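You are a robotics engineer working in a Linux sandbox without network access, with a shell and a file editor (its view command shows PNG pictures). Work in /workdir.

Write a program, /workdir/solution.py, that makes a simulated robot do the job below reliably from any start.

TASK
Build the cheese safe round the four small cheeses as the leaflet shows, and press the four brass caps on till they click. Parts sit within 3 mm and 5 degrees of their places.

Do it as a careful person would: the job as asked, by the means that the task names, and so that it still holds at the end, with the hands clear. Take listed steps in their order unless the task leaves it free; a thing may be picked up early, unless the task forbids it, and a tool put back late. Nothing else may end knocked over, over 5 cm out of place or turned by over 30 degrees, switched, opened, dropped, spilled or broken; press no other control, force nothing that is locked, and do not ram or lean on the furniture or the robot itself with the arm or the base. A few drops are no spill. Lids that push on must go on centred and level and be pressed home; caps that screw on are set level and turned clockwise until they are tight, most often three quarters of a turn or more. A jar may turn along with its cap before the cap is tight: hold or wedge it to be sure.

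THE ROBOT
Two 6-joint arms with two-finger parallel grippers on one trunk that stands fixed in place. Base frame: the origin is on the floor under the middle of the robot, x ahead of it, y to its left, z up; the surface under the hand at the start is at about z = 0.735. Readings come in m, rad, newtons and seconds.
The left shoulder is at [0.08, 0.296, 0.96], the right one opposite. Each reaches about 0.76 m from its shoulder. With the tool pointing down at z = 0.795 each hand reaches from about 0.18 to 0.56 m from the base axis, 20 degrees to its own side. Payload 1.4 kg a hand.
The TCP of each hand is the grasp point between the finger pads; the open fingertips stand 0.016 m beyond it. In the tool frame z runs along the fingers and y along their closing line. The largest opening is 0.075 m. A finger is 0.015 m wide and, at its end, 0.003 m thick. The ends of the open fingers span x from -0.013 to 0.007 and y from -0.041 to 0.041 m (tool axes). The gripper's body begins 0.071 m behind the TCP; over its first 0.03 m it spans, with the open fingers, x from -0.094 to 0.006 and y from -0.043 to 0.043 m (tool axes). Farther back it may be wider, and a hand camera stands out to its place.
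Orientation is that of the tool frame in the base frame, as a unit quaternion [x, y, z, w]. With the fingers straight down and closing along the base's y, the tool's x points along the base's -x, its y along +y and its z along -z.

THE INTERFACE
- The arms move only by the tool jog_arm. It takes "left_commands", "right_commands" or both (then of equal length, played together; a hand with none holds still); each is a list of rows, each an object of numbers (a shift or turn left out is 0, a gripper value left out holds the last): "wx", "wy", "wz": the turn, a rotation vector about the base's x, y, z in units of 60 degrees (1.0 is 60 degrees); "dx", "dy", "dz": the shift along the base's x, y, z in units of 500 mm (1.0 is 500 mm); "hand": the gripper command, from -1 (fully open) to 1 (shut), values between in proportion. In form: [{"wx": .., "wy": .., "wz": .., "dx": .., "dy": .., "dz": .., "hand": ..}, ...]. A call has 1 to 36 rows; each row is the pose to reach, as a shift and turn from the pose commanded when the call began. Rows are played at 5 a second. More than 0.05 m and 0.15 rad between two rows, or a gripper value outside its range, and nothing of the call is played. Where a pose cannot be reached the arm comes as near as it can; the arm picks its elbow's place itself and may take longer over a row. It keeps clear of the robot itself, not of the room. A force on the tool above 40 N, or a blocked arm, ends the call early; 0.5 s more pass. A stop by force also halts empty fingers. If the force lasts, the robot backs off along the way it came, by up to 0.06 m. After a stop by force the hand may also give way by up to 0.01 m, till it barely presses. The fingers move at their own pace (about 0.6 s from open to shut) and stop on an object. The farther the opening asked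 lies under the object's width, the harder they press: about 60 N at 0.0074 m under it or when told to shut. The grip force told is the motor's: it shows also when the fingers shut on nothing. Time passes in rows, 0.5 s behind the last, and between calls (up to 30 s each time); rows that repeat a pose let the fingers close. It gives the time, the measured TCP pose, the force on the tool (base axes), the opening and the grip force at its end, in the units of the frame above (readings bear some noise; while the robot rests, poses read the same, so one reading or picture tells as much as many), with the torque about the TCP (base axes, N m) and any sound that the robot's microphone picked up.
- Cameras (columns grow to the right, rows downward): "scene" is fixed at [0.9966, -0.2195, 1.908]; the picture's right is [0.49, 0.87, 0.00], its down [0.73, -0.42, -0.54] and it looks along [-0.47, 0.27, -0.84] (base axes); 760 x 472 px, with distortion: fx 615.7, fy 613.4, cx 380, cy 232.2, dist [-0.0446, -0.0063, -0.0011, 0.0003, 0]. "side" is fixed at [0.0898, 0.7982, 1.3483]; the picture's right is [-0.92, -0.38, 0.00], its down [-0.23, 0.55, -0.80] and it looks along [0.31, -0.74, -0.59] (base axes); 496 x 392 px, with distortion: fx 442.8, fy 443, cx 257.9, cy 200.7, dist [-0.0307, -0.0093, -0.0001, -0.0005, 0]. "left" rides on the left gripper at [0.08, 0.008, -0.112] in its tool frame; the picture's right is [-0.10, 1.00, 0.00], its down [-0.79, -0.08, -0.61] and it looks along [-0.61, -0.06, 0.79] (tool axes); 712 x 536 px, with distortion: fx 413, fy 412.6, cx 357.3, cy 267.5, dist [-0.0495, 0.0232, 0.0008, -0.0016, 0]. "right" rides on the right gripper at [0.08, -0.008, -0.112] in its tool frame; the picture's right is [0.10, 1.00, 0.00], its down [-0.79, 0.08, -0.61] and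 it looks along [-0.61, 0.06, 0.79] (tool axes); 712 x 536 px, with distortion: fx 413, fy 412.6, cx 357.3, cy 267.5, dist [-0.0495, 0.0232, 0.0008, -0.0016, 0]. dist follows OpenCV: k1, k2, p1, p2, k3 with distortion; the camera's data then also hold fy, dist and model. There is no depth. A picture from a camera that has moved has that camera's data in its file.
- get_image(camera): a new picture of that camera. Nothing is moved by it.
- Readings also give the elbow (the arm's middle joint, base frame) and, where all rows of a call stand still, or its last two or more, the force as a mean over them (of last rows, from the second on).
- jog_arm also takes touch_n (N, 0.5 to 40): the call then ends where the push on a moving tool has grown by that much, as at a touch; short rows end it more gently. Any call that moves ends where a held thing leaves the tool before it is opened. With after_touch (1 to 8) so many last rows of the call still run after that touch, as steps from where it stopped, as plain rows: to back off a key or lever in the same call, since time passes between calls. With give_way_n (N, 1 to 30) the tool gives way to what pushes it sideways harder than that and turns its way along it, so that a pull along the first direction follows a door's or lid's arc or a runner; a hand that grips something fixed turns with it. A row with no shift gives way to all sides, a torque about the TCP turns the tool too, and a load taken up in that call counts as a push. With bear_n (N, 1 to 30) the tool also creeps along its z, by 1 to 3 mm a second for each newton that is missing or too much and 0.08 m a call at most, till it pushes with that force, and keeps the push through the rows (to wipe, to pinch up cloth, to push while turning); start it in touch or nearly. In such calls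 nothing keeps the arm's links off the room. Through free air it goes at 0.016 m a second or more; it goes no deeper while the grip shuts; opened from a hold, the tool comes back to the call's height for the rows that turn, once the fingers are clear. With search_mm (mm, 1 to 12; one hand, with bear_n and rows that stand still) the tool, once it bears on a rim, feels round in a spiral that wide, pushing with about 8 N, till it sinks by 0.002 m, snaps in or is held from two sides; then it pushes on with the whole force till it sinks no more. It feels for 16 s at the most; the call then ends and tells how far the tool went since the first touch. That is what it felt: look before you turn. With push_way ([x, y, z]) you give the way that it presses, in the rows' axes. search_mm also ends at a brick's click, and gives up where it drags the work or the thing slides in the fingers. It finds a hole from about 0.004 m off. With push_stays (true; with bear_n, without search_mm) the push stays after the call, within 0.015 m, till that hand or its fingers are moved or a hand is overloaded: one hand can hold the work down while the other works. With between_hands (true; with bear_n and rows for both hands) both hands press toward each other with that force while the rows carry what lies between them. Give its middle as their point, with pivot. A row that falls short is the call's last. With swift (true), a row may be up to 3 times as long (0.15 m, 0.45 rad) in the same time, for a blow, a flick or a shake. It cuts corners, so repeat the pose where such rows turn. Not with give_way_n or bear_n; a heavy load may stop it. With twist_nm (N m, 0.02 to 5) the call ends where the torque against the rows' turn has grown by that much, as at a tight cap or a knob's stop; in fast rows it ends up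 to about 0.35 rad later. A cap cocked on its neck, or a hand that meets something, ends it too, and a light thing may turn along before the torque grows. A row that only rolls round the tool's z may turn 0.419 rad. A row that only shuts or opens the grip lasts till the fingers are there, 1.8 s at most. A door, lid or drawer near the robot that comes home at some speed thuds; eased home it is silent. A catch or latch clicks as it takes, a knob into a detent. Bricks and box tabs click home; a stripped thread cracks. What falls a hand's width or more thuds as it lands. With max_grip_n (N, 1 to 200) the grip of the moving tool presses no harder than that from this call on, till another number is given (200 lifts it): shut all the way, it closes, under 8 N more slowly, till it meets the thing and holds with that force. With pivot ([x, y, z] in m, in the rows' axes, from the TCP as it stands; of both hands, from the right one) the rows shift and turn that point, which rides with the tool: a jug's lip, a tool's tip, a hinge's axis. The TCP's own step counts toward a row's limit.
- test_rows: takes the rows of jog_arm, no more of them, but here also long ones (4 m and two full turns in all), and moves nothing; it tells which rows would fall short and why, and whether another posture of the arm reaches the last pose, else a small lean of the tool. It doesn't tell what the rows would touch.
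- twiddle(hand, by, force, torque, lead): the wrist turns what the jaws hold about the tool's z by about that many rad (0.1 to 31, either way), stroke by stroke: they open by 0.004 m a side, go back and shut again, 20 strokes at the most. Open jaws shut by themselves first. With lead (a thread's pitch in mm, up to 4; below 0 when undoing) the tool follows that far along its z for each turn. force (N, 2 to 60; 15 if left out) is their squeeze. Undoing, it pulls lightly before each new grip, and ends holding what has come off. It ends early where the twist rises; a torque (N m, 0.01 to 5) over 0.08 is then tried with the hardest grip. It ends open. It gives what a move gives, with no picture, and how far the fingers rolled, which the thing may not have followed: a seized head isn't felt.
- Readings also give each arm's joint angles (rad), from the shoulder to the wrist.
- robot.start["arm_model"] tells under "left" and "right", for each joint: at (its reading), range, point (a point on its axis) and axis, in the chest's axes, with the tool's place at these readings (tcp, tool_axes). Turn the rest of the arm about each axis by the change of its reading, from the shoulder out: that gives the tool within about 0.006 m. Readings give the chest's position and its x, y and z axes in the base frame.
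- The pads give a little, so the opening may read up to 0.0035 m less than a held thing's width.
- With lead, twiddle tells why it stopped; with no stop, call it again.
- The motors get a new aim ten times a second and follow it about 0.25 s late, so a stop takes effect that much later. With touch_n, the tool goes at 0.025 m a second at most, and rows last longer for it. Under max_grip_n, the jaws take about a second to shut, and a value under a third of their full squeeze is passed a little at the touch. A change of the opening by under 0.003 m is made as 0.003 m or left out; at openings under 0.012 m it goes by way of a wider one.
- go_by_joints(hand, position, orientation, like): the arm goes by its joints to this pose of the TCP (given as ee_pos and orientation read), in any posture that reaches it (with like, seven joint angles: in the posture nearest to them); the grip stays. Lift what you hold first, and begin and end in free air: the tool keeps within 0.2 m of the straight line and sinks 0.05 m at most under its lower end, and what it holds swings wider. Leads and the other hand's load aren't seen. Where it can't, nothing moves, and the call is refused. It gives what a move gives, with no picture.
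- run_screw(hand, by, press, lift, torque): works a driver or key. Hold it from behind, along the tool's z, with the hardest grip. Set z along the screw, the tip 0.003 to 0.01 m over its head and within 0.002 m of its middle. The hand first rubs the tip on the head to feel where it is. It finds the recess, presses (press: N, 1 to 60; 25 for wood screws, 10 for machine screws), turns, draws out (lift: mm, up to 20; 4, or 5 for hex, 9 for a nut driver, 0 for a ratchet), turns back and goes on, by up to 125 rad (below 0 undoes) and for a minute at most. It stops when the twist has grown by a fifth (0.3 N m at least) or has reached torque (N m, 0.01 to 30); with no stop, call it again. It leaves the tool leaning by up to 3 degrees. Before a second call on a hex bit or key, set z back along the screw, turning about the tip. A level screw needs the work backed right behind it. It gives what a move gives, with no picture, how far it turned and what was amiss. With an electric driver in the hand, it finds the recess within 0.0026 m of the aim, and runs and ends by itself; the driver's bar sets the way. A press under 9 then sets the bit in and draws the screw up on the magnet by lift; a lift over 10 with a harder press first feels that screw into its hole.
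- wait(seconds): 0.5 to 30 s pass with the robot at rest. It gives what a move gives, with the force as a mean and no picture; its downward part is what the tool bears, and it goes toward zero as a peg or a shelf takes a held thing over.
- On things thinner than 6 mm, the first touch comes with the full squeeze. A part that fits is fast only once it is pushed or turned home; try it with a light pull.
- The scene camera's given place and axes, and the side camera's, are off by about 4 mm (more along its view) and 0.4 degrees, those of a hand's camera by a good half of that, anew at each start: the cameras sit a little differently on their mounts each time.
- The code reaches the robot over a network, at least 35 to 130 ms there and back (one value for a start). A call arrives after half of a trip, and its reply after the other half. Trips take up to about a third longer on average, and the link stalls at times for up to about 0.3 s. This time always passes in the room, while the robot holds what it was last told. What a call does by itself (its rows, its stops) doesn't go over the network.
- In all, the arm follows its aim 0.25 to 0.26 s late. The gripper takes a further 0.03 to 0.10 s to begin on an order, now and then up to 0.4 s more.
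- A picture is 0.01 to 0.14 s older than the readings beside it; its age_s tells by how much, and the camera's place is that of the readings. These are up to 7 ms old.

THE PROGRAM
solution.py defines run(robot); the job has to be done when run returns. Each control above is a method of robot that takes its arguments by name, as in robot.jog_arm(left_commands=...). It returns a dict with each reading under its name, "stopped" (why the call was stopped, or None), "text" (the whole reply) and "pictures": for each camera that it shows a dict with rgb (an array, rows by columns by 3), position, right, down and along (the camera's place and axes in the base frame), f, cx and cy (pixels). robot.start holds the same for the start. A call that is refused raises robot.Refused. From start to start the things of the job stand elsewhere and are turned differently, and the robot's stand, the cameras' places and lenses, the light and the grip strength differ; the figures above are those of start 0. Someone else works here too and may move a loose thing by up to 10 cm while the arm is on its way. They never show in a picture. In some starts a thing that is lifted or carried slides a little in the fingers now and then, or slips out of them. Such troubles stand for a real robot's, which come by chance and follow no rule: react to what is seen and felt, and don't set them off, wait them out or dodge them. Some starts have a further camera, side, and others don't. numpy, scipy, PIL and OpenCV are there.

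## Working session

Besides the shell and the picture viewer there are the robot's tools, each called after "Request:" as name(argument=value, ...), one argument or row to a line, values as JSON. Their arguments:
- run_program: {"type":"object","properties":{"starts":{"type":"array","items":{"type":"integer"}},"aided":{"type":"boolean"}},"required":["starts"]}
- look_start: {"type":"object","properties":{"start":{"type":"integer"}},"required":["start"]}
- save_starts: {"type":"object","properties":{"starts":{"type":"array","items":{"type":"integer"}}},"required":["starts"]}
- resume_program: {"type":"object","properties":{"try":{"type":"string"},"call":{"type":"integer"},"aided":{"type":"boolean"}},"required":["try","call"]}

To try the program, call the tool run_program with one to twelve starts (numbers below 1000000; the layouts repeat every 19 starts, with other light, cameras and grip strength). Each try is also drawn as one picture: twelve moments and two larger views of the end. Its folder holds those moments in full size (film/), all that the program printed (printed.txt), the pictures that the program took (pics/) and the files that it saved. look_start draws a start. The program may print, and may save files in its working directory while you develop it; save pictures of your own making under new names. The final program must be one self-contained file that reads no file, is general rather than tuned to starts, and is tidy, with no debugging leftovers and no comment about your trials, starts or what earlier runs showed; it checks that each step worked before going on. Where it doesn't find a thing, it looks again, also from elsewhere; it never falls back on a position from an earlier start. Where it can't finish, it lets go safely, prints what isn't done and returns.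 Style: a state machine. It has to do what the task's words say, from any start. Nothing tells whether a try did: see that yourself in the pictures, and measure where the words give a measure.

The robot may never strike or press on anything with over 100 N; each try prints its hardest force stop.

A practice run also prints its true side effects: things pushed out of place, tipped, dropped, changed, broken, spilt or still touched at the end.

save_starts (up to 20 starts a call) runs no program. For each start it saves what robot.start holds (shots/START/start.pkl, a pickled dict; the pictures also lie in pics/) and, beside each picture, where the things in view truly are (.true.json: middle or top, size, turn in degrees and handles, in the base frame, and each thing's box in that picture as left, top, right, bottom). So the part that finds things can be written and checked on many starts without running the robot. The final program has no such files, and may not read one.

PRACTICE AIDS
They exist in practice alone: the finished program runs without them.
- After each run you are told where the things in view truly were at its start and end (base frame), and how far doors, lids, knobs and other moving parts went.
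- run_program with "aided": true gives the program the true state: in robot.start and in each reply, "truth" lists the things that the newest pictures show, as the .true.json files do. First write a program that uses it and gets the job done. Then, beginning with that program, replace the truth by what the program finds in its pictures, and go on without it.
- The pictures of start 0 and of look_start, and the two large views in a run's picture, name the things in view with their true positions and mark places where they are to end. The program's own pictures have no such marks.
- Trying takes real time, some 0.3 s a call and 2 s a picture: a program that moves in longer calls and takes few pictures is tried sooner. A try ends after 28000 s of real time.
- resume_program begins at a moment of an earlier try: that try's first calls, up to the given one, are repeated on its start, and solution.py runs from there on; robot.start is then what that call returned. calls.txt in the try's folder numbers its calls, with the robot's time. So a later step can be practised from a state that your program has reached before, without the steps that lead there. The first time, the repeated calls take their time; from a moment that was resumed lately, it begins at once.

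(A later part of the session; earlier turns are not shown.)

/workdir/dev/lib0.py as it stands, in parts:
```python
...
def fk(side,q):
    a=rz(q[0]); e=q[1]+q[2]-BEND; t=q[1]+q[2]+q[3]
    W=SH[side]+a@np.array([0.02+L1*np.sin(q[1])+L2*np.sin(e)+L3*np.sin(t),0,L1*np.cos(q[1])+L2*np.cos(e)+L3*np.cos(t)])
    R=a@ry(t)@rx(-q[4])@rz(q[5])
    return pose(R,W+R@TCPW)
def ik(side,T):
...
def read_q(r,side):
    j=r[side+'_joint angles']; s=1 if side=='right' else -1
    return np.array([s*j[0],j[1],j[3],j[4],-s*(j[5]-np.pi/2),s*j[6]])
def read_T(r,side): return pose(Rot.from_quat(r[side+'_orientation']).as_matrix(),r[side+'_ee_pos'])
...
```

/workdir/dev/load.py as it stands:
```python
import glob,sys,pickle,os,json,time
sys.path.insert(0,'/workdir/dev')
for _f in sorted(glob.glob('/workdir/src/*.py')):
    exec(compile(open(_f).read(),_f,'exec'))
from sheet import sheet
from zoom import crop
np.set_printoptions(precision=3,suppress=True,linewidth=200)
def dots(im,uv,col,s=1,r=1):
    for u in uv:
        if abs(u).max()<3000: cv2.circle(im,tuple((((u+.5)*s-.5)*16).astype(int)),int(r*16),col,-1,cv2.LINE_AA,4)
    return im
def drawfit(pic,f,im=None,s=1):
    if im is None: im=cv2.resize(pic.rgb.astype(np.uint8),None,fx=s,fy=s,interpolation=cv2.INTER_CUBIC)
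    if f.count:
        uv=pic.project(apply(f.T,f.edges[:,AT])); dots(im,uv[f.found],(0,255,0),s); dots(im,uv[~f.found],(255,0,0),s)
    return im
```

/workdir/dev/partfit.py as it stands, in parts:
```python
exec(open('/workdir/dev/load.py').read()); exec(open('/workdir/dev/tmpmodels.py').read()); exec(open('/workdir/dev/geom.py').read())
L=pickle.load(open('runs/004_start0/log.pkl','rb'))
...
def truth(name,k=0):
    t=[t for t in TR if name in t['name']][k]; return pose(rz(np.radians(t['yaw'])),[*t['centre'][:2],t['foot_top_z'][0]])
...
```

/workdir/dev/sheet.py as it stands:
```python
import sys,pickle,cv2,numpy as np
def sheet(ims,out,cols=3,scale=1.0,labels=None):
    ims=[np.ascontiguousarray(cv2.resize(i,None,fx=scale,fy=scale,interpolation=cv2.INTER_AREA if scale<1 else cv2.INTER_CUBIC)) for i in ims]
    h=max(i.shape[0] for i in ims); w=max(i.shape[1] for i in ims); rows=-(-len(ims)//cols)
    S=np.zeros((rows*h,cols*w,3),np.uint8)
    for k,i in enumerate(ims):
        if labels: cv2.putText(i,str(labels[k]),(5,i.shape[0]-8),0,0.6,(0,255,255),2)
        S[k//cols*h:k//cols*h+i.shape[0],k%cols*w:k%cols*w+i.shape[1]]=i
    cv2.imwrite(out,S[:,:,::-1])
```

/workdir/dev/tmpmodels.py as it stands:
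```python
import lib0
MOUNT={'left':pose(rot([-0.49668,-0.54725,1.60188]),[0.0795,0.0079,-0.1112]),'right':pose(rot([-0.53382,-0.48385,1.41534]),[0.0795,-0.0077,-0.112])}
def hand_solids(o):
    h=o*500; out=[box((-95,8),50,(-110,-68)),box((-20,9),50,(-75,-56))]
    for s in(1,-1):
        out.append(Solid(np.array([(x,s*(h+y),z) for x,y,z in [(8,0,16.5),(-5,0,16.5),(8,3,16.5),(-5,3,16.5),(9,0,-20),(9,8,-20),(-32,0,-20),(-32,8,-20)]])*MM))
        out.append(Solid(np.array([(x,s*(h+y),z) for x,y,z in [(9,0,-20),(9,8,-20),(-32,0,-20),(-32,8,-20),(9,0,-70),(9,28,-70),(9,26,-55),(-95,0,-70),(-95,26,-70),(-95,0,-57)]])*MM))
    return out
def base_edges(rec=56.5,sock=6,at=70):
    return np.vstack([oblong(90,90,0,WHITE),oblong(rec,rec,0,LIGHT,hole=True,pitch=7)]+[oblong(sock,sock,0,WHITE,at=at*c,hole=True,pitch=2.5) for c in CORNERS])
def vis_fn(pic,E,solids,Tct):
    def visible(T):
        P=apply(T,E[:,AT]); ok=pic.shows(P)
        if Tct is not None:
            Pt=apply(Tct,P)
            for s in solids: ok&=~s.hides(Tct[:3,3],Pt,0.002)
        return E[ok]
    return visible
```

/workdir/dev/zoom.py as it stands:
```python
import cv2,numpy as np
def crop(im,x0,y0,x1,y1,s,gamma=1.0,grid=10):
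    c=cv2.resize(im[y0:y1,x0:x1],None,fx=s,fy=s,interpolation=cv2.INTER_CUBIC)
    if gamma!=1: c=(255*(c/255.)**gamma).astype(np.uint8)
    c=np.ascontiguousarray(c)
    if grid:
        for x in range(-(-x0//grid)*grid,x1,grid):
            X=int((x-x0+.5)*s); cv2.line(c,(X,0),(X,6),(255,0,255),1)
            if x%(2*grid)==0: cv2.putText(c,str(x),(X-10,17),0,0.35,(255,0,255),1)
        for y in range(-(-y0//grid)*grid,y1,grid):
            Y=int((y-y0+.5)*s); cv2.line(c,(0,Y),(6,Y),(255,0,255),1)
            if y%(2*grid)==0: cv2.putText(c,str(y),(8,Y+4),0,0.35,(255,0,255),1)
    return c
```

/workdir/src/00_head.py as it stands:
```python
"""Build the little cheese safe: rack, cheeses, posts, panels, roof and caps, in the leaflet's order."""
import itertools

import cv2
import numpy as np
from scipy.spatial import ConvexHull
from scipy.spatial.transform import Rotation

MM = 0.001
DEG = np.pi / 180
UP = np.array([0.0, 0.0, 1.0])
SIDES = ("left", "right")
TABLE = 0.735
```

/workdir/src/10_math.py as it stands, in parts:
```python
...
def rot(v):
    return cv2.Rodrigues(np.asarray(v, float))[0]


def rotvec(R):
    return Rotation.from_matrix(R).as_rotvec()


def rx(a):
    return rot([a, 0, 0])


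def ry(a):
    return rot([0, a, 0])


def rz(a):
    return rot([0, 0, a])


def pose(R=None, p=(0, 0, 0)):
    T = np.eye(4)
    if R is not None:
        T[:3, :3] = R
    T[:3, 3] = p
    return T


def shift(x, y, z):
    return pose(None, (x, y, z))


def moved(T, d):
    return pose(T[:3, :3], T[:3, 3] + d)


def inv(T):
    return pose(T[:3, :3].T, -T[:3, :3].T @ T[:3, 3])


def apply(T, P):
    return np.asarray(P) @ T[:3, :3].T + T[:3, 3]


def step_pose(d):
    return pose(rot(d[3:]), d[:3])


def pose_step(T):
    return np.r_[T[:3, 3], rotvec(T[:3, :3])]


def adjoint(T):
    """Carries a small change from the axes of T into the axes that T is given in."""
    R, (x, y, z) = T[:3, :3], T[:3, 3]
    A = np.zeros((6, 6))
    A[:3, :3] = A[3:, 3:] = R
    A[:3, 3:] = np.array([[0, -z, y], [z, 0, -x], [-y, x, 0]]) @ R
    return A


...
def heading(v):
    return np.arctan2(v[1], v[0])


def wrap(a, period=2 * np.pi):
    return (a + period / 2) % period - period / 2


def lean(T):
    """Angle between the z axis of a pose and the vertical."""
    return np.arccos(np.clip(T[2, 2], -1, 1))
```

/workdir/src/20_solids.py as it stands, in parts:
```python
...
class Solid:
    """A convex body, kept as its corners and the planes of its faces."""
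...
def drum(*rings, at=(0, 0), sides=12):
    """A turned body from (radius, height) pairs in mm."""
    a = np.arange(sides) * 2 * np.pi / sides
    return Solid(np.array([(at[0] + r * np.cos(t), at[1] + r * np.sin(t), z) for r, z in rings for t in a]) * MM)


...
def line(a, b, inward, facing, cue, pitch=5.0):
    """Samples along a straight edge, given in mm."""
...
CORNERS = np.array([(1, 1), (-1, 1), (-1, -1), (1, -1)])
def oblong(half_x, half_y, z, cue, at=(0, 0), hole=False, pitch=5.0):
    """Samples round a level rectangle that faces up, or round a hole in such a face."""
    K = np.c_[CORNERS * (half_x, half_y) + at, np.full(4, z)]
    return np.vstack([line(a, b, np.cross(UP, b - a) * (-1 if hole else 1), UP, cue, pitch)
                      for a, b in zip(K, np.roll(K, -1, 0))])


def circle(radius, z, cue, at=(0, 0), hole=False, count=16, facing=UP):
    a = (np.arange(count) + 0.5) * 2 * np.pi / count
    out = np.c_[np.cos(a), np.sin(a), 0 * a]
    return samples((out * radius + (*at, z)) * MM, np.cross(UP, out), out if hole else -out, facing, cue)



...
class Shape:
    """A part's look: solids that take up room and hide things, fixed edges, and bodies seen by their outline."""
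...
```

```bash
cd /workdir; python - <<'E'
s=open('src/10_math.py').read()
s=s.replace('''def pose(R=None, p=(0, 0, 0)):
    T = np.eye(4)
    if R is not None:
        T[:3, :3] = R
    T[:3, 3] = p
    return T
''','''def pose(R=None, p=(0, 0, 0)):
    R, p = np.eye(3) if R is None else R, np.asarray(p, float)
    T = np.zeros(np.broadcast_shapes(R.shape[:-2], p.shape[:-1]) + (4, 4))
    T[..., :3, :3], T[..., :3, 3], T[..., 3, 3] = R, p, 1
    return T
''').replace('''    return pose(T[:3, :3], T[:3, 3] + d)
''','''    return pose(T[..., :3, :3], T[..., :3, 3] + d)
''').replace('''    return pose(T[:3, :3].T, -T[:3, :3].T @ T[:3, 3])
''','''    R = np.swapaxes(T[..., :3, :3], -1, -2)
    return pose(R, -(R @ T[..., :3, 3:])[..., 0])
''').replace('''    return np.asarray(P) @ T[:3, :3].T + T[:3, 3]
''','''    return np.asarray(P) @ np.swapaxes(T[..., :3, :3], -1, -2) + (T[:3, 3] if T.ndim == 2 else T[..., None, :3, 3])
''').replace('''def rx(a):
    return rot([a, 0, 0])


def ry(a):
    return rot([0, a, 0])


def rz(a):
    return rot([0, 0, a])
''','''def turn_about(axis, angle):
    """The turn about the x, y or z axis; for many angles, many turns."""
    i, j = (axis + 1) % 3, (axis + 2) % 3
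    R = np.zeros(np.shape(angle) + (3, 3))
    R[..., axis, axis], R[..., i, i], R[..., j, j] = 1, np.cos(angle), np.cos(angle)
    R[..., j, i], R[..., i, j] = np.sin(angle), -np.sin(angle)
    return R


rx, ry, rz = (functools.partial(turn_about, axis) for axis in range(3))
''').replace('''def adjoint(T):''','''def between(A, B, share):
    """The pose that share of the straight way from A to B."""
    turn = rot(rotvec(B[:3, :3] @ A[:3, :3].T) * share)
    return pose(turn @ A[:3, :3], A[:3, 3] + (B[:3, 3] - A[:3, 3]) * share)


def apart(A, B):
    """Distance and angle between two poses."""
    d = pose_step(inv(A) @ B)
    return np.linalg.norm(d[:3]), np.linalg.norm(d[3:])


def adjoint(T):''').replace("np.arctan2(v[1], v[0])","np.arctan2(v[..., 1], v[..., 0])").replace("T[2, 2], -1","T[..., 2, 2], -1")
open('src/10_math.py','w').write(s)
s=open('src/00_head.py').read().replace("import itertools","import functools\nimport itertools"); open('src/00_head.py','w').write(s)
E
cat > src/25_parts.py <<'E'


# ---------------------------------------------------------------- the kit
# Sizes are in mm. Each part's origin is the middle of its foot, with z up as it stands in the safe.

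SOCKET, RING, RECESS, BASE_TOP, SHOULDER, POST_TOP, DECK = 70, 30, 5, 28, 15, 125, 9


def all_round(edges, turns=(0, 1, 2, 3)):
    """Edge samples repeated at quarter turns about z."""
    E = np.vstack(edges)
    return [np.c_[(E[:, :CUE].reshape(-1, 3) @ rz(k * np.pi / 2).T).reshape(-1, CUE), E[:, CUE]] for k in turns]


def base_shape():
    sockets = [oblong(6.35, 6.35, BASE_TOP, WHITE, at=SOCKET * c, hole=True, pitch=2.5) for c in CORNERS]
    return Shape([box(90, 90, (0, BASE_TOP - RECESS))]
                 + [box(90, (56.5 * s, 90 * s), (0, BASE_TOP)) for s in (1, -1)]
                 + [box((56.5 * s, 90 * s), 90, (0, BASE_TOP)) for s in (1, -1)],
                 [oblong(90, 90, BASE_TOP, WHITE), oblong(56.5, 56.5, BASE_TOP, LIGHT, hole=True, pitch=7)] + sockets)


def rack_shape():
    slats = [line((-55, y, DECK), (55, y, DECK), (0, -1, 0), UP, LIGHT, 14) for y in np.arange(-5, 6) * 10.41 + 3.45]
    ends = [line((55.5, y - 3, DECK), (55.5, y + 3, DECK), (-1, 0, 0), UP, WHITE) for y in np.arange(-5, 6) * 10.41]
    rings = [circle(r, DECK + 1.5, BRASS, at=RING * c, hole=r < 23, count=20) for c in CORNERS for r in (21.6, 24.3)]
    peg = drum((7, DECK), (7, 47), (5, 49))
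    return Shape([box(55.5, 55.5, (0, DECK)), peg], all_round(slats + ends, (0, 2)) + rings)


def cheese_shape():
    body = drum((18.5, 0), (20, 6), (20, 20), (18.5, 26), sides=20)
    return Shape([body], [circle(18.5, 26, LIGHT, count=20)], [(body, WHITE)])


def post_shape():
    out, edges = (1, 0, 0), [line((11, 11, SHOULDER), (11, 11, POST_TOP), (-1, -1, 0), (0, 0, 0), ANY, 8)]
    for s in (1, -1):
        edges += [line((11, 3.2 * s, SHOULDER), (11, 3.2 * s, POST_TOP), (0, s, 0), out, LIGHT, 8),
                  line((11, 3.2 * s, POST_TOP), (11, 11 * s, POST_TOP), (-1, 0, 0), UP, ANY),
                  line((11, 3.2 * s, POST_TOP), (6, 3.2 * s, POST_TOP), (0, s, 0), UP, LIGHT),
                  line((11, 3.2 * s, SHOULDER), (11, 11 * s, SHOULDER), UP, out, ANY, 2.5)]
    pin = drum((3.9, POST_TOP), (3.9, 146), (2, 148), sides=16)
    return Shape([box(11, 11, (SHOULDER, POST_TOP)), box(6, 6, (0, SHOULDER)), pin], all_round(edges), [(pin, BRASS)])


def panel_shape():
    half, edges = 58.25, []
    for s in (1, -1):
        face = (0, s, 0)
        edges += [line((0, 6 * s, 109), (half, 6 * s, 109), (0, -s, 0), UP, LIGHT, 7),
                  line((half, 6 * s, 109), (half, 2 * s, 109), (-1, 0, 0), UP, LIGHT),
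                  line((63.5, 2.5 * s, 5), (63.5, 2.5 * s, 104), (0, -s, 0), (1, 0, 0), ANY, 8),
                  line((half, 6 * s, 0), (half, 6 * s, 109), (0, -s, 0), (1, 0, 0), ANY, 8),
                  line((63.5, 2.5 * s, 5), (63.5, 2.5 * s, 104), (-1, 0, 0), face, GREEN, 10),
                  line((0, 6 * s, 0), (half, 6 * s, 0), UP, face, GREEN, 7),
                  line((0, 6 * s, 97), (46, 6 * s, 97), UP, face, GREEN, 8)]
    rails = [box(half, 6, (0, 12)), box(half, 6, (97, 109))]
    stiles = [box((46.5 * s, half * s), 6, (0, 109)) for s in (1, -1)]
    return Shape(rails + stiles + [box(63.5, 2.5, (0, 109))], all_round(edges, (0, 2)))


def roof_shape():
    hip = Solid(np.array([(*(c * r), z) for c in CORNERS for r, z in ((55, 10), (46, 21))]) * MM)
    knob = drum((10, 31), (13, 35), (13, 44), (11.5, 47), (6, 49), sides=20)
    holes = [circle(5.1, 10, LIGHT, at=SOCKET * c, hole=True, count=12) for c in CORNERS]
    return Shape([box(86, 86, (0, 10)), hip, drum((8, 21), (8, 31)), knob],
                 [oblong(86, 86, 10, GREEN, pitch=6)] + holes, [(knob, WHITE)])


def cap_shape():
    body = drum((9, 0), (9, 15.4), (6.2, 20), (1, 24), sides=20)
    return Shape([body], [circle(4.4, 0, LIGHT, hole=True, count=10, facing=-UP)], [(body, BRASS)])


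SHAPES = {"base": base_shape(), "rack": rack_shape(), "cheese": cheese_shape(), "post": post_shape(),
          "panel": panel_shape(), "roof": roof_shape(), "cap": cap_shape()}
E
cat > src/26_hand.py <<'E'


# ---------------------------------------------------------------- the hand
# A finger's sections, in mm along the tool's z: its rear edge's x, and its inner and outer face's y from the pad.

FINGER = np.array([(15.2, -4.5, 0, 2.6), (11.3, -8, 0, 3.2), (1.5, -17, 0, 5), (-12.2, -29, 0.8, 7.4),
                   (-30, -45.4, 1.9, 14.8), (-44, -62, 2.5, 20.7), (-57, -94, 3, 25), (-71, -94, 3, 25)])
FINGER_FRONT, WIDEST = 6.5, 0.075
MOUNTS = {"left": pose(rot([-0.49668, -0.54725, 1.60188]), [0.0795, 0.0079, -0.1112]),
          "right": pose(rot([-0.53382, -0.48385, 1.41534]), [0.0795, -0.0077, -0.112])}


@functools.lru_cache(maxsize=None)
def hand_shape(opening_mm):
    """The gripper as it hides things from a camera, and the outline of its fingers."""
    solids, edges = [box((-95, 8), 50, (-110, -68)), box((-20, 9), 50, (-75, -56))], []
    for s in (1, -1):
        def at(x, y, z):
            return np.array([x, s * (opening_mm / 2 + y), z])
        for rows in (FINGER[:4], FINGER[3:6], FINGER[5:]):
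            solids.append(Solid([at(x, y, z) * MM for z, rear, *faces in rows for x in (rear, FINGER_FRONT) for y in faces]))
        for (z0, rear0, inner0, outer0), (z1, rear1, inner1, outer1) in zip(FINGER[:5], FINGER[1:6]):
            edges.append(line(at(FINGER_FRONT, outer0, z0), at(FINGER_FRONT, outer1, z1), (0, -s, 0), (0, 0, 0), DARK, 2.5))
            if z1 > -40:
                edges.append(line(at(rear0, inner0, z0), at(rear1, inner1, z1), (0, s, 0), (0, 0, 0), DARK, 3))
        edges.append(line(at(FINGER_FRONT, 0, 15), at(-4.5, 0, 15), (0, s, 0), (0, 0, 0), DARK, 2.5))
    return Shape(solids, edges)


@functools.lru_cache(maxsize=None)
def hand_balls(opening_mm):
    """The gripper and its camera as balls (x, y, z, radius), to keep them clear of things."""
    balls = []
    for z in (15.2, 10, 4, -3, -11, -20, -30, -42, -55, -68):
        rear, inner, outer = (np.interp(-z, -FINGER[:, 0], FINGER[:, k]) for k in (1, 2, 3))
        r = min((outer - inner) / 2, 7)
        for x in np.linspace(rear + r, FINGER_FRONT - r, int((FINGER_FRONT - rear) / (4 + r)) + 2):
            balls += [(x, s * (opening_mm / 2 + y), min(z, 15.2 - r), r) for s in (1, -1) for y in {inner + r, outer - r}]
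    balls += [(x, y, -80, 13) for x in np.linspace(-82, -4, 5) for y in np.linspace(-36, 36, 5)]
    balls += [(-44, 0, z, 36) for z in (-110, -135, -160)]
    balls += [(x, 0, -118, 9) for x in (0, 15, 30, 45)] + [(70, 0, -115, 16), (82, 0, -114, 26)]
    return np.array(balls) * MM
E
cat > src/50_belief.py <<'E'


# ---------------------------------------------------------------- where things are, and how surely

class Belief:
    """One Kalman filter over the arms' errors, the cameras' errors and the poses of all things."""

    def __init__(self):
        self.cov, self.nodes = np.zeros((0, 0)), []

    def add(self, node, cov):
        node.block = slice(len(self.cov), len(self.cov) + len(cov))
        self.cov = np.pad(self.cov, (0, len(cov)))
        self.cov[node.block, node.block] = cov
        self.nodes.append(node)

    def relative(self, origin, node):
        """A node's pose in the axes of another (None for the room's), and how that varies with the state."""
        T, J = node.locate()
        if origin is None:
            return T, J
        A, K = origin.locate()
        T = inv(A) @ T
        return T, J - adjoint(inv(T)) @ K

    def doubt(self, origin, node):
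        J = self.relative(origin, node)[1]
        return J @ self.cov @ J.T

    def learn(self, origin, node, information, evidence):
        """Takes in a measurement of a node's pose, given as a change from what relative() tells."""
        T, J = self.relative(origin, node)
        shared = self.cov @ J.T
        prior = J @ shared
        mix = np.linalg.inv(np.eye(6) + information @ prior)
        wanted = T @ step_pose(prior @ mix @ evidence)
        self.correct(shared @ mix @ evidence)
        rest = pose_step(inv(self.relative(origin, node)[0]) @ wanted)
        self.correct(shared @ mix @ information @ rest)
        self.cov -= shared @ mix @ information @ shared.T
        self.cov = (self.cov + self.cov.T) / 2

    def correct(self, change):
        for node in self.nodes:
            node.correct(change[node.block])

    def rewrite(self, block, J, noise):
        """Replaces some states by J times the old state, plus noise."""
        rows = J @ self.cov
        own = rows @ J.T + noise
        self.cov[block], self.cov[:, block] = rows, rows.T
        self.cov[block, block] = own


class Frame:
    """A pose that rides on a parent, or stands in the room."""

    def __init__(self, belief, T, cov, parent=None):
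        self.belief, self.local, self.parent = belief, T, parent
        belief.add(self, cov)

    @property
    def T(self):
        return self.local if self.parent is None else self.parent.T @ self.local

    def locate(self):
        T, J = (np.eye(4), np.zeros((6, len(self.belief.cov)))) if self.parent is None else self.parent.locate()
        J = adjoint(inv(self.local)) @ J
        J[:, self.block] += np.eye(6)
        return T @ self.local, J

    def correct(self, change):
        self.local = self.local @ step_pose(change)

    def loosen(self, cov):
        self.belief.cov[self.block, self.block] += cov

    def reset(self, T, cov, parent=None):
        self.local, self.parent = T, parent
        self.belief.rewrite(self.block, np.zeros((6, len(self.belief.cov))), cov)

    def hand_to(self, parent):
        """From now on it rides on another parent."""
        self.local, J = self.belief.relative(parent, self)
        self.parent = parent
        self.belief.rewrite(self.block, J, 0)


# ---------------------------------------------------------------- an arm's chain
# Joints: swing, shoulder, elbow, wrist pitch, wrist yaw and roll, all zero with the arm straight up.

UPPER_ARM, FOREARM, WRIST, BEND = 0.264, 0.25225, 0.074, 0.2402
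WRIST_TO_TCP = shift(0.044, 0, 0.16635)
JOINT_AXES = (2, 1, 1, 1, 0, 2)
LOWEST = np.array([-2.5, -1.5359, 0.0349, -1.5359, -1.5359, -2.0595])
HIGHEST = np.array([2.5, 2.0595, 3.0543, 1.5359, 1.5359, 2.0595])
WEIGHTS = ((1, 0.13, 1.2), (2, 0.12, 1.0), (3, 0.04, 0.45), (4, 0.03, 0.4), (5, 0.08, 0.6))   # link, reach, kg


class Chain:
    """An arm's links: as its motors report them, and as they truly lie, which is learnt from pictures."""

    LINKS, SAG, PLAY, SLOP = slice(0, 36), slice(36, 40), 40, slice(41, 47)
    SLOP_SIZE = np.array([0.05, 0.05, 0.05, 0.06, 0.06, 0.07]) * DEG

    def __init__(self, belief, side, q):
        self.belief, self.q, self.slack = belief, q, 0.0
        self.root = np.array([0.06, 0.3 if side == "left" else -0.3, 0.96])
        self.drawn = [shift(*self.root), shift(0.02, 0, 0), pose(ry(-BEND), (0, 0, UPPER_ARM)),
                      pose(ry(BEND), (0, 0, FOREARM)), shift(0, 0, WRIST), np.eye(4)]
        self.errors = np.zeros(47)
        self.errors[self.PLAY] = 0.17 * DEG
        links = np.tile(np.r_[[1.5 * MM] * 3, [0.2 * DEG] * 3], (6, 1))
        links[np.arange(6), 3 + np.array(JOINT_AXES)] = 2.2 * DEG
        belief.add(self, np.diag(np.r_[links.ravel(), np.array([0.12, 0.15, 0.35, 0.3]) * DEG, 0.06 * DEG, self.SLOP_SIZE] ** 2))
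        self.correct(0)

    def correct(self, change):
        self.errors += change
        self.built = [D @ step_pose(e) for D, e in zip(self.drawn, self.errors[self.LINKS].reshape(6, 6))]

    @staticmethod
    def unfold(links, q):
        frames = [np.eye(4)]
        for j, link in enumerate(links):
            frames.append(frames[-1] @ link @ pose(turn_about(JOINT_AXES[j], q[..., j])))
        return frames[1:] + [frames[-1] @ WRIST_TO_TCP]

    def reported(self, q):
        """The tool's pose as the robot reads and takes it."""
        return self.unfold(self.drawn, q)[-1]

    def strain(self, q):
        """The torques that the arm's weight puts on shoulder, elbow and wrist."""
        F = self.unfold(self.drawn, q)
        moments = [(k, kg * 9.81, F[k][..., :3, 3] + reach * F[k][..., :3, 2]) for k, reach, kg in WEIGHTS]
        return np.stack([sum(w * (np.cross(UP, p - F[j][..., :3, 3]) * F[j][..., :3, JOINT_AXES[j]]).sum(-1)
                             for k, w, p in moments if k >= j) for j in range(1, 5)], -1)

    def frames(self, q):
        """Where the links and, last, the tool truly lie at these joint readings."""
        true = q + self.errors[self.SLOP]
        true[..., 0] += self.slack * self.errors[self.PLAY]
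        true[..., 1:5] += self.errors[self.SAG] * self.strain(q)
        return self.unfold(self.built, true)

    @property
    def T(self):
        return self.frames(self.q)[-1]

    def locate(self):
        F = self.frames(self.q)
        back, own = inv(F[-1]), np.zeros((6, len(self.errors)))
        for j in range(6):
            own[:, 6 * j:6 * j + 6] = adjoint(back @ (F[j - 1] if j else np.eye(4)) @ self.built[j])
        joints = own[:, np.arange(6) * 6 + 3 + JOINT_AXES]
        own[:, self.SAG], own[:, self.PLAY], own[:, self.SLOP] = joints[:, 1:5] * self.strain(self.q), joints[:, 0] * self.slack, joints
        J = np.zeros((6, len(self.belief.cov)))
        J[:, self.block] = own
        return F[-1], J

    def slack_at(self, swing):
        """The swing joint has play: the arm trails its motor, from -1 to 1 times that play."""
        return np.clip(self.slack - (swing - self.q[0]) / max(self.errors[self.PLAY], 0.03 * DEG), -1, 1)

    def advance(self, q, travel=0.0):
        """The joints now read q; what was learnt about their slop fades with the way they have gone."""
        way = np.abs(q - self.q) + travel
        keep = np.exp(-(way + 0.3 * way.max()) / (np.array([1, 8, 8, 8, 8, 1]) * DEG + 4 * DEG))
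        block = slice(self.block.start + self.SLOP.start, self.block.stop)
        J = np.zeros((6, len(self.belief.cov)))
        J[:, block] = np.diag(keep)
        self.belief.rewrite(block, J, np.diag(self.SLOP_SIZE ** 2 * (1 - keep ** 2)))
        self.errors[self.SLOP] *= keep
        self.slack, self.q = self.slack_at(q[0]), q

    def joints_for_reported(self, T):
        """Joint readings for reported tool poses; out of reach, those of the stretched arm."""
        W = (T @ inv(WRIST_TO_TCP))[..., :3, 3] - self.root
        swing = heading(W)
        M = rz(-swing) @ T[..., :3, :3]
        yaw, pitch = -np.arcsin(np.clip(M[..., 1, 2], -1, 1)), np.arctan2(M[..., 0, 2], M[..., 2, 2]) % (2 * np.pi)
        N = rx(-yaw) @ ry(-pitch) @ M
        out, up = np.hypot(W[..., 0], W[..., 1]) - 0.02 - WRIST * np.sin(pitch), W[..., 2] - WRIST * np.cos(pitch)
        fold = np.arccos(np.clip((out ** 2 + up ** 2 - UPPER_ARM ** 2 - FOREARM ** 2) / (2 * UPPER_ARM * FOREARM), -1, 1))
        shoulder = np.arctan2(out, up) - np.arctan2(FOREARM * np.sin(fold), UPPER_ARM + FOREARM * np.cos(fold))
        return np.stack([swing, shoulder, fold + BEND, pitch - shoulder - fold - BEND, yaw, heading(N[..., 0])], -1)

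    def joints_for(self, T, rounds=4):
        """Joint readings that truly bring the tool to T, and how many rad are to spare (below 0: out of reach)."""
        ideal = self.joints_for_reported(T)
        q = ideal.copy()
        for _ in range(rounds):
            q = q + wrap(ideal - self.joints_for_reported(self.frames(q)[-1]))
        spare = np.minimum(q - LOWEST, HIGHEST - q).min(-1)
        straight = np.minimum(q[..., 2], ideal[..., 2]) - BEND - 0.15
        return q, np.minimum(np.minimum(spare, straight), 1.35 - np.abs(q[..., 4]))
E
cat > dev/t.py <<'E'
exec(open('/workdir/dev/load.py').read()); import lib0
b=Belief(); q=np.array([.2,.5,1.2,1.1,.3,-.4]); c=Chain(b,'left',q); qq=q*[1,1,1,1,-1,1]
print(abs(c.reported(q)-lib0.fk('left',qq)).max(), c.joints_for_reported(c.reported(q)), c.strain(q))
rng=np.random.default_rng(0); c.correct(rng.multivariate_normal(np.zeros(47),b.cov)); c.slack=1
T,J=c.locate(); d=rng.multivariate_normal(np.zeros(47),b.cov)*.01; c.correct(d); print(pose_step(inv(T)@c.T)*1e3,J@d*1e3)
Q=q+rng.normal(size=(1000,6))*.2; t=time.time(); q2,sp=c.joints_for(c.frames(Q)[-1]); print(time.time()-t,np.percentile(abs(q2-Q).max(1)[sp>0],[50,99,100]),(sp>0).mean())
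t=time.time(); c.joints_for(T); print(time.time()-t, len(hand_balls(30)),{k:len(v.edges) for k,v in SHAPES.items()})
E
python dev/t.py
```

```text
1.6653345369377348e-16 [ 0.2  0.5  1.2  1.1  0.3 -0.4] [ 9.0024  5.2267  0.4907 -0.1639]
[ 0.1034  0.614   0.4212 -1.1655  1.1037 -1.1501] [ 0.1032  0.6129  0.4213 -1.1655  1.1045 -1.1494]
0.015707731246948242 [0. 0. 0.] 0.984
0.0019533634185791016 248 {'base': 288, 'rack': 358, 'cheese': 20, 'post': 212, 'panel': 228, 'roof': 160, 'cap': 10}
```

```bash
cd /workdir; cat >> src/20_solids.py <<'E'

    def gap(self, P, far):
        """How far points lie outside; beyond far, a rough answer is enough."""
        gap = np.linalg.norm(np.maximum(np.maximum(self.low - P, P - self.high), 0), axis=-1)
        near = gap < far
        if near.any():
            exact = np.min([s.gap(P[near]) for s in self.solids], 0)
            gap[near] = np.where(gap[near] > 0, np.maximum(gap[near], exact), exact)
        return gap

    @functools.cached_property
    def balls(self):
        """Points all over its surface, as balls of no size."""
        grids = [np.linspace(a, b, int((b - a) / 0.012) + 2) for a, b in zip(self.low, self.high)]
        P = np.array(list(itertools.product(*grids)))
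        gap = self.gap(P, 1)
        P = np.vstack([P[(gap < 1e-4) & (gap > -0.006)]] + [s.corners[::1 + len(s.corners) // 24] for s in self.solids])
        return np.c_[P, np.zeros(len(P))]


def placed(T, balls):
    P = apply(T, balls[:, :3])
    return np.concatenate([P, np.broadcast_to(balls[:, 3:], P.shape[:-1] + (1,))], -1)


def clearance(balls, obstacles, far=0.04):
    """For each set of balls, the least gap to the (pose, shape) obstacles, told up to far."""
    P, radius = balls[..., :3], balls[..., 3]
    low, high = (P - radius[..., None]).min(1), (P + radius[..., None]).max(1)
    least = np.full(len(balls), far)
    for T, shape in obstacles:
        middle, half = apply(T, shape.middle), np.abs(T[:3, :3]) @ (shape.high - shape.low) / 2 + far
        near = np.all((low < middle + half) & (high > middle - half), 1)
        if near.any():
            gap = shape.gap(apply(inv(T), P[near]), far + radius[near]) - radius[near]
            least[near] = np.minimum(least[near], gap.min(1))
    return least
E
cat > dev/truth.py <<'E'
def things_of(s):
    out=[]
    for f in sorted(glob.glob(f'/workdir/shots/{s}/pics/*.true.json')):
        for t in json.load(open(f))['things']:
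            if not any(t['name']==u['name'] and t['centre']==u['centre'] for u in out): out.append(t)
    return out
def true_pose(t):
    k=[k for k in SHAPES if k in t['name']]
    if not k: return None,None
    k=k[0]; h=t['size'][2]/2
    R=rz(np.radians(t['yaw']))@ry(np.radians(t['tilt']) if (t['tilt']>60 or k=='cap') else 0)
    return k,pose(R,t['centre'])@shift(0,0,-h)
def layout(s):
    D={k:[] for k in SHAPES}
    for t in things_of(s):
        k,T=true_pose(t)
        if k: D[k].append(T)
    return D
E
cat > dev/feas.py <<'E'
exec(open('/workdir/dev/load.py').read()); exec(open('/workdir/dev/truth.py').read())
DOWN=np.diag([-1.,1,-1]); b=Belief(); CH={s:Chain(b,s,np.zeros(6)) for s in SIDES}
def G(p,head,tilt): return pose(rz(head)@ry(-tilt*DEG)@DOWN,np.array(p)*MM)
def ok(side,Ts,op,obs):
    sp=CH[side].joints_for(Ts,0)[1]; good=sp>0.04
    c=np.full(len(Ts),-1.)
    if good.any():
        B=placed(Ts[good],hand_balls(op)); c[good]=np.minimum(clearance(B,obs,.01),(B[...,2]-B[...,3]).min(1)-TABLE)
    return good&(c>0.002)
def study(D,B):
    out=[]
    fixed=[(B,SHAPES['base'])]; posts=[B@shift(*(c*SOCKET*MM),(BASE_TOP-SHOULDER)*MM) for c in CORNERS]
    tl=np.arange(-30,91,5); 
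    gs=[(k,t,h) for k in range(4) for t in tl for h in (112,95,75,55)]; Gs=np.array([G((0,0,h),k*np.pi/2,t) for k,t,h in gs])
    for P in posts:
        r=''
        for side in SIDES:
            obs=fixed+[(p,SHAPES['post']) for p in posts if p is not P and p[0,3]>P[0,3]+.05]
            m=ok(side,P@Gs,36,obs)&ok(side,moved(P@Gs,UP*.035),22,obs)
            r+='%3s'%(min([abs(gs[i][1]) for i in np.where(m)[0]],default='-'))+('/' if side=='left' else '')
        out.append(r)
    out.append('| pick')
    for P in D['post']:
        m=ok('left',P@Gs,36,[(p,SHAPES[k]) for k in D for p in D[k] if p is not P])&(CH['left'].joints_for(moved(P@Gs,UP*.04),0)[1]>.04)
        out.append('%2s'%min([abs(gs[i][1]) for i in np.where(m)[0]],default='-'))
    out.append('| panels')
    gs=[(k,t,x) for k in (0,2) for t in tl for x in (0,-20,20,-40,40)]; Gs=np.array([G((x,0,103),k*np.pi/2,t) for k,t,x in gs])
    for k in range(4):
        P=B@pose(rz(k*np.pi/2))@pose(rz(np.pi/2),(SOCKET*MM,0,BASE_TOP*MM)); r=''
        for side in SIDES:
            obs=fixed+[(p,SHAPES['post']) for p in posts]
            m=ok(side,moved(P@Gs,UP*.02),20,obs)&ok(side,moved(P@Gs,UP*.118),12,obs)
            m2=m&ok(side,moved(P@Gs,UP*.14),12,obs)
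            r+='%3s'%(min([abs(gs[i][1]) for i in np.where(m)[0]],default='-'))+('*' if m.any() and not m2.any() else ' ')+('/' if side=='left' else '')
        out.append(r)
    return ' '.join(out)
if __name__=='__main__':
  for s in range(19):
    D=layout(s); B=D['base'][0]; B=pose(rz(wrap(heading(B[:3,0]),np.pi/2)),B[:3,3])
    print('%2d %.3f %6.3f %3d'%(s,B[0,3],B[1,3],np.degrees(heading(B[:3,0]))),study(D,B))
E
python dev/feas.py
```

```text
 0 0.436  0.126   3   0/ 65   0/ 30   0/  0   5/ 30 | pick  0  0  0  0 | panels  15 / 60    0 / 60    0 / 25   10 / 25 
 1 0.435  0.042  -1   0/ 40   0/ 10   0/  0  20/ 10 | pick  0  0  0  0 | panels  20 / 45    5 / 40    0 / 10   20 / 10 
 2 0.481  0.113   5   0/ 65   0/ 35   0/  0  15/ 35 | pick 20 15 15 15 | panels  30 / 75    5 / 60    0 / 30   20 / 30 
 3 0.482  0.047   0   0/ 50   0/ 20   0/  0  25/ 15 | pick 25 25 25 25 | panels  60 / 60   10 / 45    0 / 20   25 / 20 
 4 0.457  0.133  -4   0/ 65   0/ 35   0/  0   0/ 35 | pick  0  0  0  0 | panels  55 / 55    5 / 75    0 / 30   10 / 30 
 5 0.496  0.057 -21  25/ 50   0/ 30   0/  0  30/ 20 | pick 15 15 15 15 | panels   - / 45   15 /  -   10 / 20   20 / 15 
 6 0.486  0.067  -1   0/ 60   0/ 25   0/  0  25/ 20 | pick  0  0  0  0 | panels  60 / 65   10 / 55    0 / 20   20 / 20 
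 7 0.484  0.112   2   0/ 70   0/ 35   0/  5  10/ 35 | pick 25 20 20 20 | panels  55 / 70    5 / 65    0 / 30   15 / 30 
 8 0.497  0.056   4   0/ 55   0/ 25   5/  0  35/ 30 | pick  0 10  0  5 | panels  55 / 75   10 / 45   10 / 25   30 / 20 
 9 0.487  0.122   1   0/ 80   0/ 40   0/  5  10/ 40 | pick 15 15 15 15 | panels  60 / 70    5 / 65    0 / 35   15 / 30 
10 0.432  0.037  -5   0/ 40   0/ 10   0/  0  15/ 10 | pick  0  0  0  0 | panels  25 / 35    5 / 25    0 / 10   15 / 10 
11 0.482  0.097   0   0/ 65   0/ 30   0/  0  15/ 35 | pick 20 20 25 30 | panels  60 / 65    5 / 60    0 / 25   20 / 25 
12 0.436  0.056   1   0/ 45   0/ 15   0/  0  20/ 10 | pick  0  0  0  0 | panels  20 / 30    5 / 40    0 / 15   15 / 15 
13 0.548  0.055 -15  35/ 75   0/ 40   0/  5  40/ 40 | pick 30 25 25 25 | panels   - / 60   20 / 80   30*/ 30   30 / 35 
14 0.420  0.149  -3   0/ 60   0/ 35   0/  0   0/ 30 | pick  0  0  0  0 | panels  15 / 50    0 / 75    0 / 25    5 / 30 
15 0.524  0.069   0  20/ 70   0/ 35   5/  5  40/ 35 | pick 25 25 25 25 | panels  75*/ 75   15 / 60    5 / 30   30 / 30 
16 0.516 -0.070 -20  40/ 40   0/ 10  10/  0  55/ 10 | pick 10 25 30 35 | panels   - / 40   30 / 45   55 / 10   40 / 10 
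17 0.439  0.068  -1   0/ 50   0/ 20   0/  0  15/ 20 | pick  0  0  0  0 | panels  20 / 45    5 / 50    0 / 15   15 / 15 
18 0.484  0.037   3   0/ 50   0/ 15   5/  0  35/ 25 | pick 25 25 25 25 | panels  30 / 70   10 / 40   10 / 20   30 / 15 
```

```bash
cd /workdir; cat solution.py | head -50; cat > dev/t.py <<'E'
exec(open('/workdir/dev/load.py').read()); import lib0
L=pickle.load(open('runs/007_start0/log.pkl','rb'))
s=L['steps'][0]; print([type(x) for x in s])
E
python dev/t.py
```

```text
import sys; sys.path.insert(0,'/workdir/dev')
from fit0 import *
def run(robot):
    rng=np.random.default_rng(1)
    A={s:Arm(robot,s) for s in('left','right')}
    for s in A: A[s].sync(A[s].cmd)
    L,R=A['left'],A['right']
    R.line(tool([0.25,-0.4,0.99],head=-20))
    T=tool([0.46,0.126,0.87],head=0,tilt=20); L.line(T); q=ik('left',T); steps=[]
    def go(dq,n=1,tag=''):
        r=L.jog([fk('left',q+np.radians(dq))]*n); steps.append((tag,np.array(dq,float),r))
    for j in range(6):
        e=np.eye(6)[j]
        for v in (.1,.2,.3,.4,.5,.6,.8,1.0,1.0,.9,.8,.7,.6,.5,.4,.3,.2,0,0): go(e*v,tag='ramp%d'%j)
    go(np.ones(6)*2,tag='big'); 
    for k in range(4): go(np.ones(6)*2,n=5,tag='hold')
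    go(np.zeros(6),tag='big')
    for k in range(3): steps.append(('wait',np.zeros(6),robot.wait(seconds=2)))
    for k in range(10):
        d=rng.uniform(-1,1,size=6)*0.7
        r=L.jog([fk('left',q+np.radians(d+a*np.ones(6))) for a in(.6,-.55,.5,-.45,.4,-.35,.3,-.25,.2,-.15,0)]); steps.append(('dither',d,r))
    for T in (tool([0.40,0.126,0.80],head=0,tilt=0),tool([0.52,0.10,0.90],head=0,tilt=35),tool([0.45,0.0,0.83],head=-40,tilt=0)):
        L.line(T)
        for o in (0.075,0.05,0.022,0.0): L.grip(o); L.look(tag=o)
        L.grip(0.075)
    L.line(tool([0.3,0.3,0.98]))
    R.line(tool([0.4,-0.1,0.95]))
    for T in (tool([0.40,0.10,0.82],head=0,tilt=0),tool([0.52,0.05,0.90],head=10,tilt=35),tool([0.45,-0.2,0.83],head=0,tilt=0)):
        R.line(T)
        for o in (0.075,0.05,0.022,0.0): R.grip(o); R.look(tag=o)
        R.grip(0.075)
    pickle.dump(dict(L=L.log,R=R.log,steps=steps,q=q),open('log.pkl','wb'))
[<class 'str'>, <class 'numpy.ndarray'>, <class 'dict'>]
```

```bash
cd /workdir; cat > dev/t.py <<'E'
exec(open('/workdir/dev/load.py').read()); import lib0
np.set_printoptions(precision=2,linewidth=220,formatter={'float':lambda x:'%5.2f'%x})
L=pickle.load(open('runs/007_start0/log.pkl','rb')); q=L['q']
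def rq(r):
    a=lib0.read_q(r,'left'); b=lib0.ik('left',lib0.read_T(r,'left')); return a,b
for j in range(6):
    S=[s for s in L['steps'] if s[0]=='ramp%d'%j]
    if j==0: print('cmd ',np.array([s[1][j] for s in S]))
    print('j%d  '%j,np.degrees([rq(s[2])[0][j]-q[j] for s in S])); print(' ik ',np.degrees([rq(s[2])[1][j]-q[j] for s in S]))
for s in L['steps']:
    if s[0] in('big','hold','wait','dither'): print(s[0],np.degrees(rq(s[2])[1]-q)-s[1], s[2]['left_wrist_force'])
print(L['steps'][5][2]['text'][:900])
E
python dev/t.py
```

```text
cmd  [ 0.10  0.20  0.30  0.40  0.50  0.60  0.80  1.00  1.00  0.90  0.80  0.70  0.60  0.50  0.40  0.30  0.20  0.00  0.00]
j0   [ 0.17  0.23  0.34  0.23  0.34  0.46  0.63  0.97  0.97  0.86  0.75  0.63  0.63  0.63  0.63  0.57  0.57  0.23  0.23]
 ik  [ 0.17  0.21  0.26  0.24  0.37  0.44  0.70  0.94  0.93  0.87  0.75  0.63  0.69  0.66  0.63  0.50  0.50  0.33  0.33]
j1   [ 0.01  0.01  0.13  0.24  0.13  0.24  0.53  0.53  0.53  0.53  0.53  0.53  0.70  0.64  0.64  0.64  0.64  0.53  0.53]
 ik  [ 0.04 -0.00  0.02  0.24  0.17  0.21  0.52  0.55  0.54  0.55  0.54  0.54  0.67  0.60  0.64  0.66  0.66  0.51  0.42]
j2   [-0.06  0.34  0.34  0.34  0.34  0.34  0.51  1.03  1.03  1.03  0.63  0.51  0.51  0.34  0.34  0.11  0.11 -0.06 -0.06]
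 ik  [ 0.00  0.38  0.15  0.14  0.18  0.18  0.53  0.97  0.93  0.91  0.82  0.54  0.47  0.27  0.33  0.05 -0.04 -0.15 -0.12]
j3   [ 0.14  0.14  0.14  0.31  0.19  0.31  0.42  0.59  0.59  0.59  0.94  0.94  0.94  0.94  0.94  0.19  0.19  0.19  0.19]
 ik  [ 0.22  0.25  0.13  0.43  0.45  0.45  0.37  0.73  0.76  0.76  0.99  0.85  1.03  0.93  0.90  0.22  0.16  0.14  0.17]
j4   [-0.19  0.21  0.21  0.21  0.21  0.50  0.50  0.79  0.79  0.79  0.79  0.79  0.79  0.79  0.50  0.50  0.50  0.21  0.21]
 ik  [-0.15  0.16  0.16  0.16  0.15  0.53  0.53  0.90  0.78  0.78  0.94  0.81  0.82  0.81  0.56  0.50  0.49  0.21  0.21]
j5   [ 0.06  0.06  0.47  0.35  0.35  0.35  0.64  0.52  0.52  0.52  0.52  0.52  0.52  0.52  0.52  0.52  0.12  0.12  0.12]
 ik  [ 0.08  0.08  0.35  0.33  0.33  0.33  0.59  0.59  0.58  0.58  0.56  0.57  0.57  0.56  0.56  0.56  0.16  0.14  0.14]
big [-0.17 -0.09 -0.77  0.24 -0.30 -0.13] [-1.0, 0.2, 0.3]
hold [-0.16 -0.12 -0.77  0.23 -0.41 -0.13] [-0.1, -0.2, 0.0]
hold [-0.17 -0.14 -0.74  0.22 -0.40 -0.14] [-1.4, -0.4, 0.6]
hold [-0.17 -0.13 -0.73  0.20 -0.40 -0.14] [0.0, 0.0, 0.2]
hold [-0.15 -0.14 -0.72  0.20 -0.41 -0.13] [-0.1, 0.5, 0.3]
big [ 0.04  1.10 -0.53  0.65  0.29  0.23] [-3.8, 2.2, -1.7]
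wait [ 0.04  1.11 -0.62  0.77  0.39  0.24] [0.7, -0.7, -1.1]
wait [ 0.04  1.13 -0.69  0.83  0.39  0.24] [1.0, 0.1, -1.3]
wait [ 0.08  1.05 -0.56  0.61  0.32  0.28] [0.0, 0.4, -0.5]
dither [-0.01  0.22  0.03 -0.04 -0.03 -0.00] [1.7, -0.3, -0.5]
dither [-0.01  0.37  0.21 -0.16 -0.06 -0.00] [-2.2, 0.0, 0.2]
dither [ 0.00  0.22 -0.28  0.34 -0.08  0.01] [-2.1, 0.4, -1.7]
dither [ 0.04  0.26 -0.19 -0.10 -0.00 -0.09] [-2.2, 0.9, -0.8]
dither [ 0.01  0.12 -0.08  0.01 -0.06 -0.10] [0.5, -0.3, 0.7]
dither [-0.18  0.05  0.10 -0.13  0.02 -0.13] [0.2, 0.0, -0.2]
dither [-0.00  0.18 -0.02  0.05  0.12  0.11] [-4.8, 1.3, -1.4]
dither [ 0.16  0.05 -0.00 -0.08 -0.22  0.12] [1.0, -0.3, 1.1]
dither [-0.02  0.03 -0.05  0.08 -0.04 -0.17] [0.2, 0.5, -0.5]
dither [ 0.05 -0.05  0.07 -0.01 -0.02  0.06] [-1.8, 0.6, -0.9]
clock: 10.8
left_ee_pos: [0.4617, 0.1286, 0.8713]
left_orientation: [-0.004, 0.985, 0.0, 0.173]
left_wrist_force: [1.0, 0.1, 1.4]
left_moment: [0.03, 0.03, 0.01]
left_opening: 0.075
left_grasp_force: 0.0
left_joint angles: [0.417, 0.548, 0.0, 1.553, 0.721, 1.71, 0.403]
left_elbow: [0.2042, 0.236, 1.1849]
right_ee_pos: [0.2496, -0.4023, 0.9882]
right_orientation: [0.174, 0.985, -0.003, 0.003]
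right_wrist_force: [-1.2, 0.2, -0.8]
right_moment: [-0.05, 0.01, -0.01]
right_opening: 0.075
right_grasp_force: 0.0
right_joint angles: [-0.466, -0.056, 0.0, 1.847, 1.344, 1.574, -0.117]
right_elbow: [0.0651, -0.3021, 1.2241]
left joints allow a turn about the tool's z of: [2.443, -1.571]
chest position: [-0.0001, 0.0, 0.9598]
chest axes: [[1.0, 0.0, 0.0], [0.0, 1.0, 0.0], [0.0, 0.0, 1.0]]
```

```bash
cd /workdir; cat > dev/t.py <<'E'
exec(open('/workdir/dev/load.py').read()); exec(open('/workdir/dev/tmpmodels.py').read())
np.set_printoptions(precision=3,linewidth=220,formatter={'float':lambda x:'%6.3f'%x})
res=pickle.load(open('dev/basefits.pkl','rb'))
U=np.array([1e3]*3+[57.3]*3)
for key,X in res.items():
    side=key[1]
    a=np.array([x['given']@inv(MOUNT[side]) for x in X]); b=np.array([lib0.read_T(x['last'],side) for x in X]); c=np.array([lib0.fk(side,lib0.read_q(x['last'],side)) for x in X])
    d=lambda A,B:np.array([pose_step(inv(p)@q) for p,q in zip(A,B)])*U
    ab,ac,bc=d(a,b),d(a,c),d(b,c); v=[k.var(0) for k in(ab,ac,bc)]
    sq=lambda x:np.sign(x)*np.sqrt(abs(x))
    print(key,'mean ab',ab.mean(0),'\n  cam',sq((v[0]+v[1]-v[2])/2),'ee',sq((v[0]+v[2]-v[1])/2),'jnt',sq((v[1]+v[2]-v[0])/2))
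    qa=np.array([lib0.ik(side,T) for T in a]); qc=np.array([lib0.read_q(x['last'],side) for x in X]); print('  q cam-jnt',np.degrees(qa-qc).std(0),np.degrees(qa-qc).mean(0))
print({k:v for k,v in pickle.load(open('shots/0/start.pkl','rb'))['pictures']['left'].items() if k!='rgb'})
E
python dev/t.py
```

```text
('runs/005_start0', 'left') mean ab [ 0.061  0.737 -0.017  0.001 -0.014  0.015] 
  cam [ 0.501  0.213  0.127  0.027  0.050  0.021] ee [ 0.180  0.129  0.217  0.045  0.042  0.039] jnt [ 0.149  0.245  0.189  0.054  0.034  0.045]
  q cam-jnt [ 0.046  0.090  0.102  0.071  0.048  0.041] [-0.167 -0.004  0.045  0.001  0.097 -0.188]
('runs/005_start0', 'right') mean ab [-0.342 -0.112  0.228  0.009  0.020  0.025] 
  cam [ 0.223  0.487  0.178  0.038  0.035  0.034] ee [ 0.122 -0.107  0.108  0.045  0.042  0.021] jnt [ 0.256  0.257  0.211  0.040  0.045  0.046]
  q cam-jnt [ 0.052  0.060  0.117  0.087  0.040  0.053] [-0.030 -0.164  0.239 -0.075  0.055 -0.055]
('runs/005_start1', 'left') mean ab [-0.227  0.437  0.304 -0.016 -0.007  0.069] 
  cam [ 0.476  0.374  0.210 -0.001  0.023  0.029] ee [ 0.138  0.125 -0.056  0.051  0.036  0.043] jnt [ 0.222  0.234  0.267  0.060  0.038  0.049]
  q cam-jnt [ 0.064  0.066  0.079  0.053  0.040  0.067] [-0.040 -0.121  0.115  0.027 -0.007 -0.101]
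('runs/005_start1', 'right') mean ab [-0.335 -0.139 -0.132 -0.007 -0.047  0.038] 
  cam [ 0.389  0.372  0.192  0.041  0.028  0.029] ee [-0.110  0.085  0.164  0.056  0.043  0.043] jnt [ 0.317  0.270  0.225  0.054  0.055  0.054]
  q cam-jnt [ 0.051  0.051  0.066  0.048  0.036  0.043] [ 0.050 -0.048  0.089  0.028 -0.014 -0.018]
('runs/005_start10', 'left') mean ab [-0.680  0.202  0.168  0.049 -0.015  0.045] 
  cam [ 0.459  0.828  0.231  0.042  0.090  0.040] ee [-0.162  0.215  0.139  0.047 -0.024  0.034] jnt [ 0.301  0.141  0.241  0.045  0.062  0.046]
  q cam-jnt [ 0.082  0.056  0.086  0.077  0.055  0.092] [ 0.059 -0.235  0.391 -0.167  0.080 -0.012]
('runs/005_start10', 'right') mean ab [ 0.136 -0.444 -0.395  0.021  0.028  0.099] 
  cam [ 0.501  0.454  0.201  0.059  0.022  0.035] ee [-0.097 -0.090  0.175  0.035  0.046  0.044] jnt [ 0.268  0.241  0.228  0.046  0.040  0.053]
  q cam-jnt [ 0.050  0.056  0.075  0.064  0.038  0.062] [ 0.112  0.009 -0.013 -0.117  0.012  0.044]
{'position': array([ 0.238,  0.241,  1.071]), 'right': array([ 0.097,  0.995, -0.008]), 'down': array([ 0.784, -0.071,  0.617]), 'along': array([ 0.614, -0.066, -0.787]), 'f': 413.0, 'cx': 357.3, 'cy': 267.5, 'fy': 412.6, 'dist': array([-0.050,  0.023,  0.001, -0.002,  0.000]), 'model': 'radial', 'age_s': 0.027}
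```

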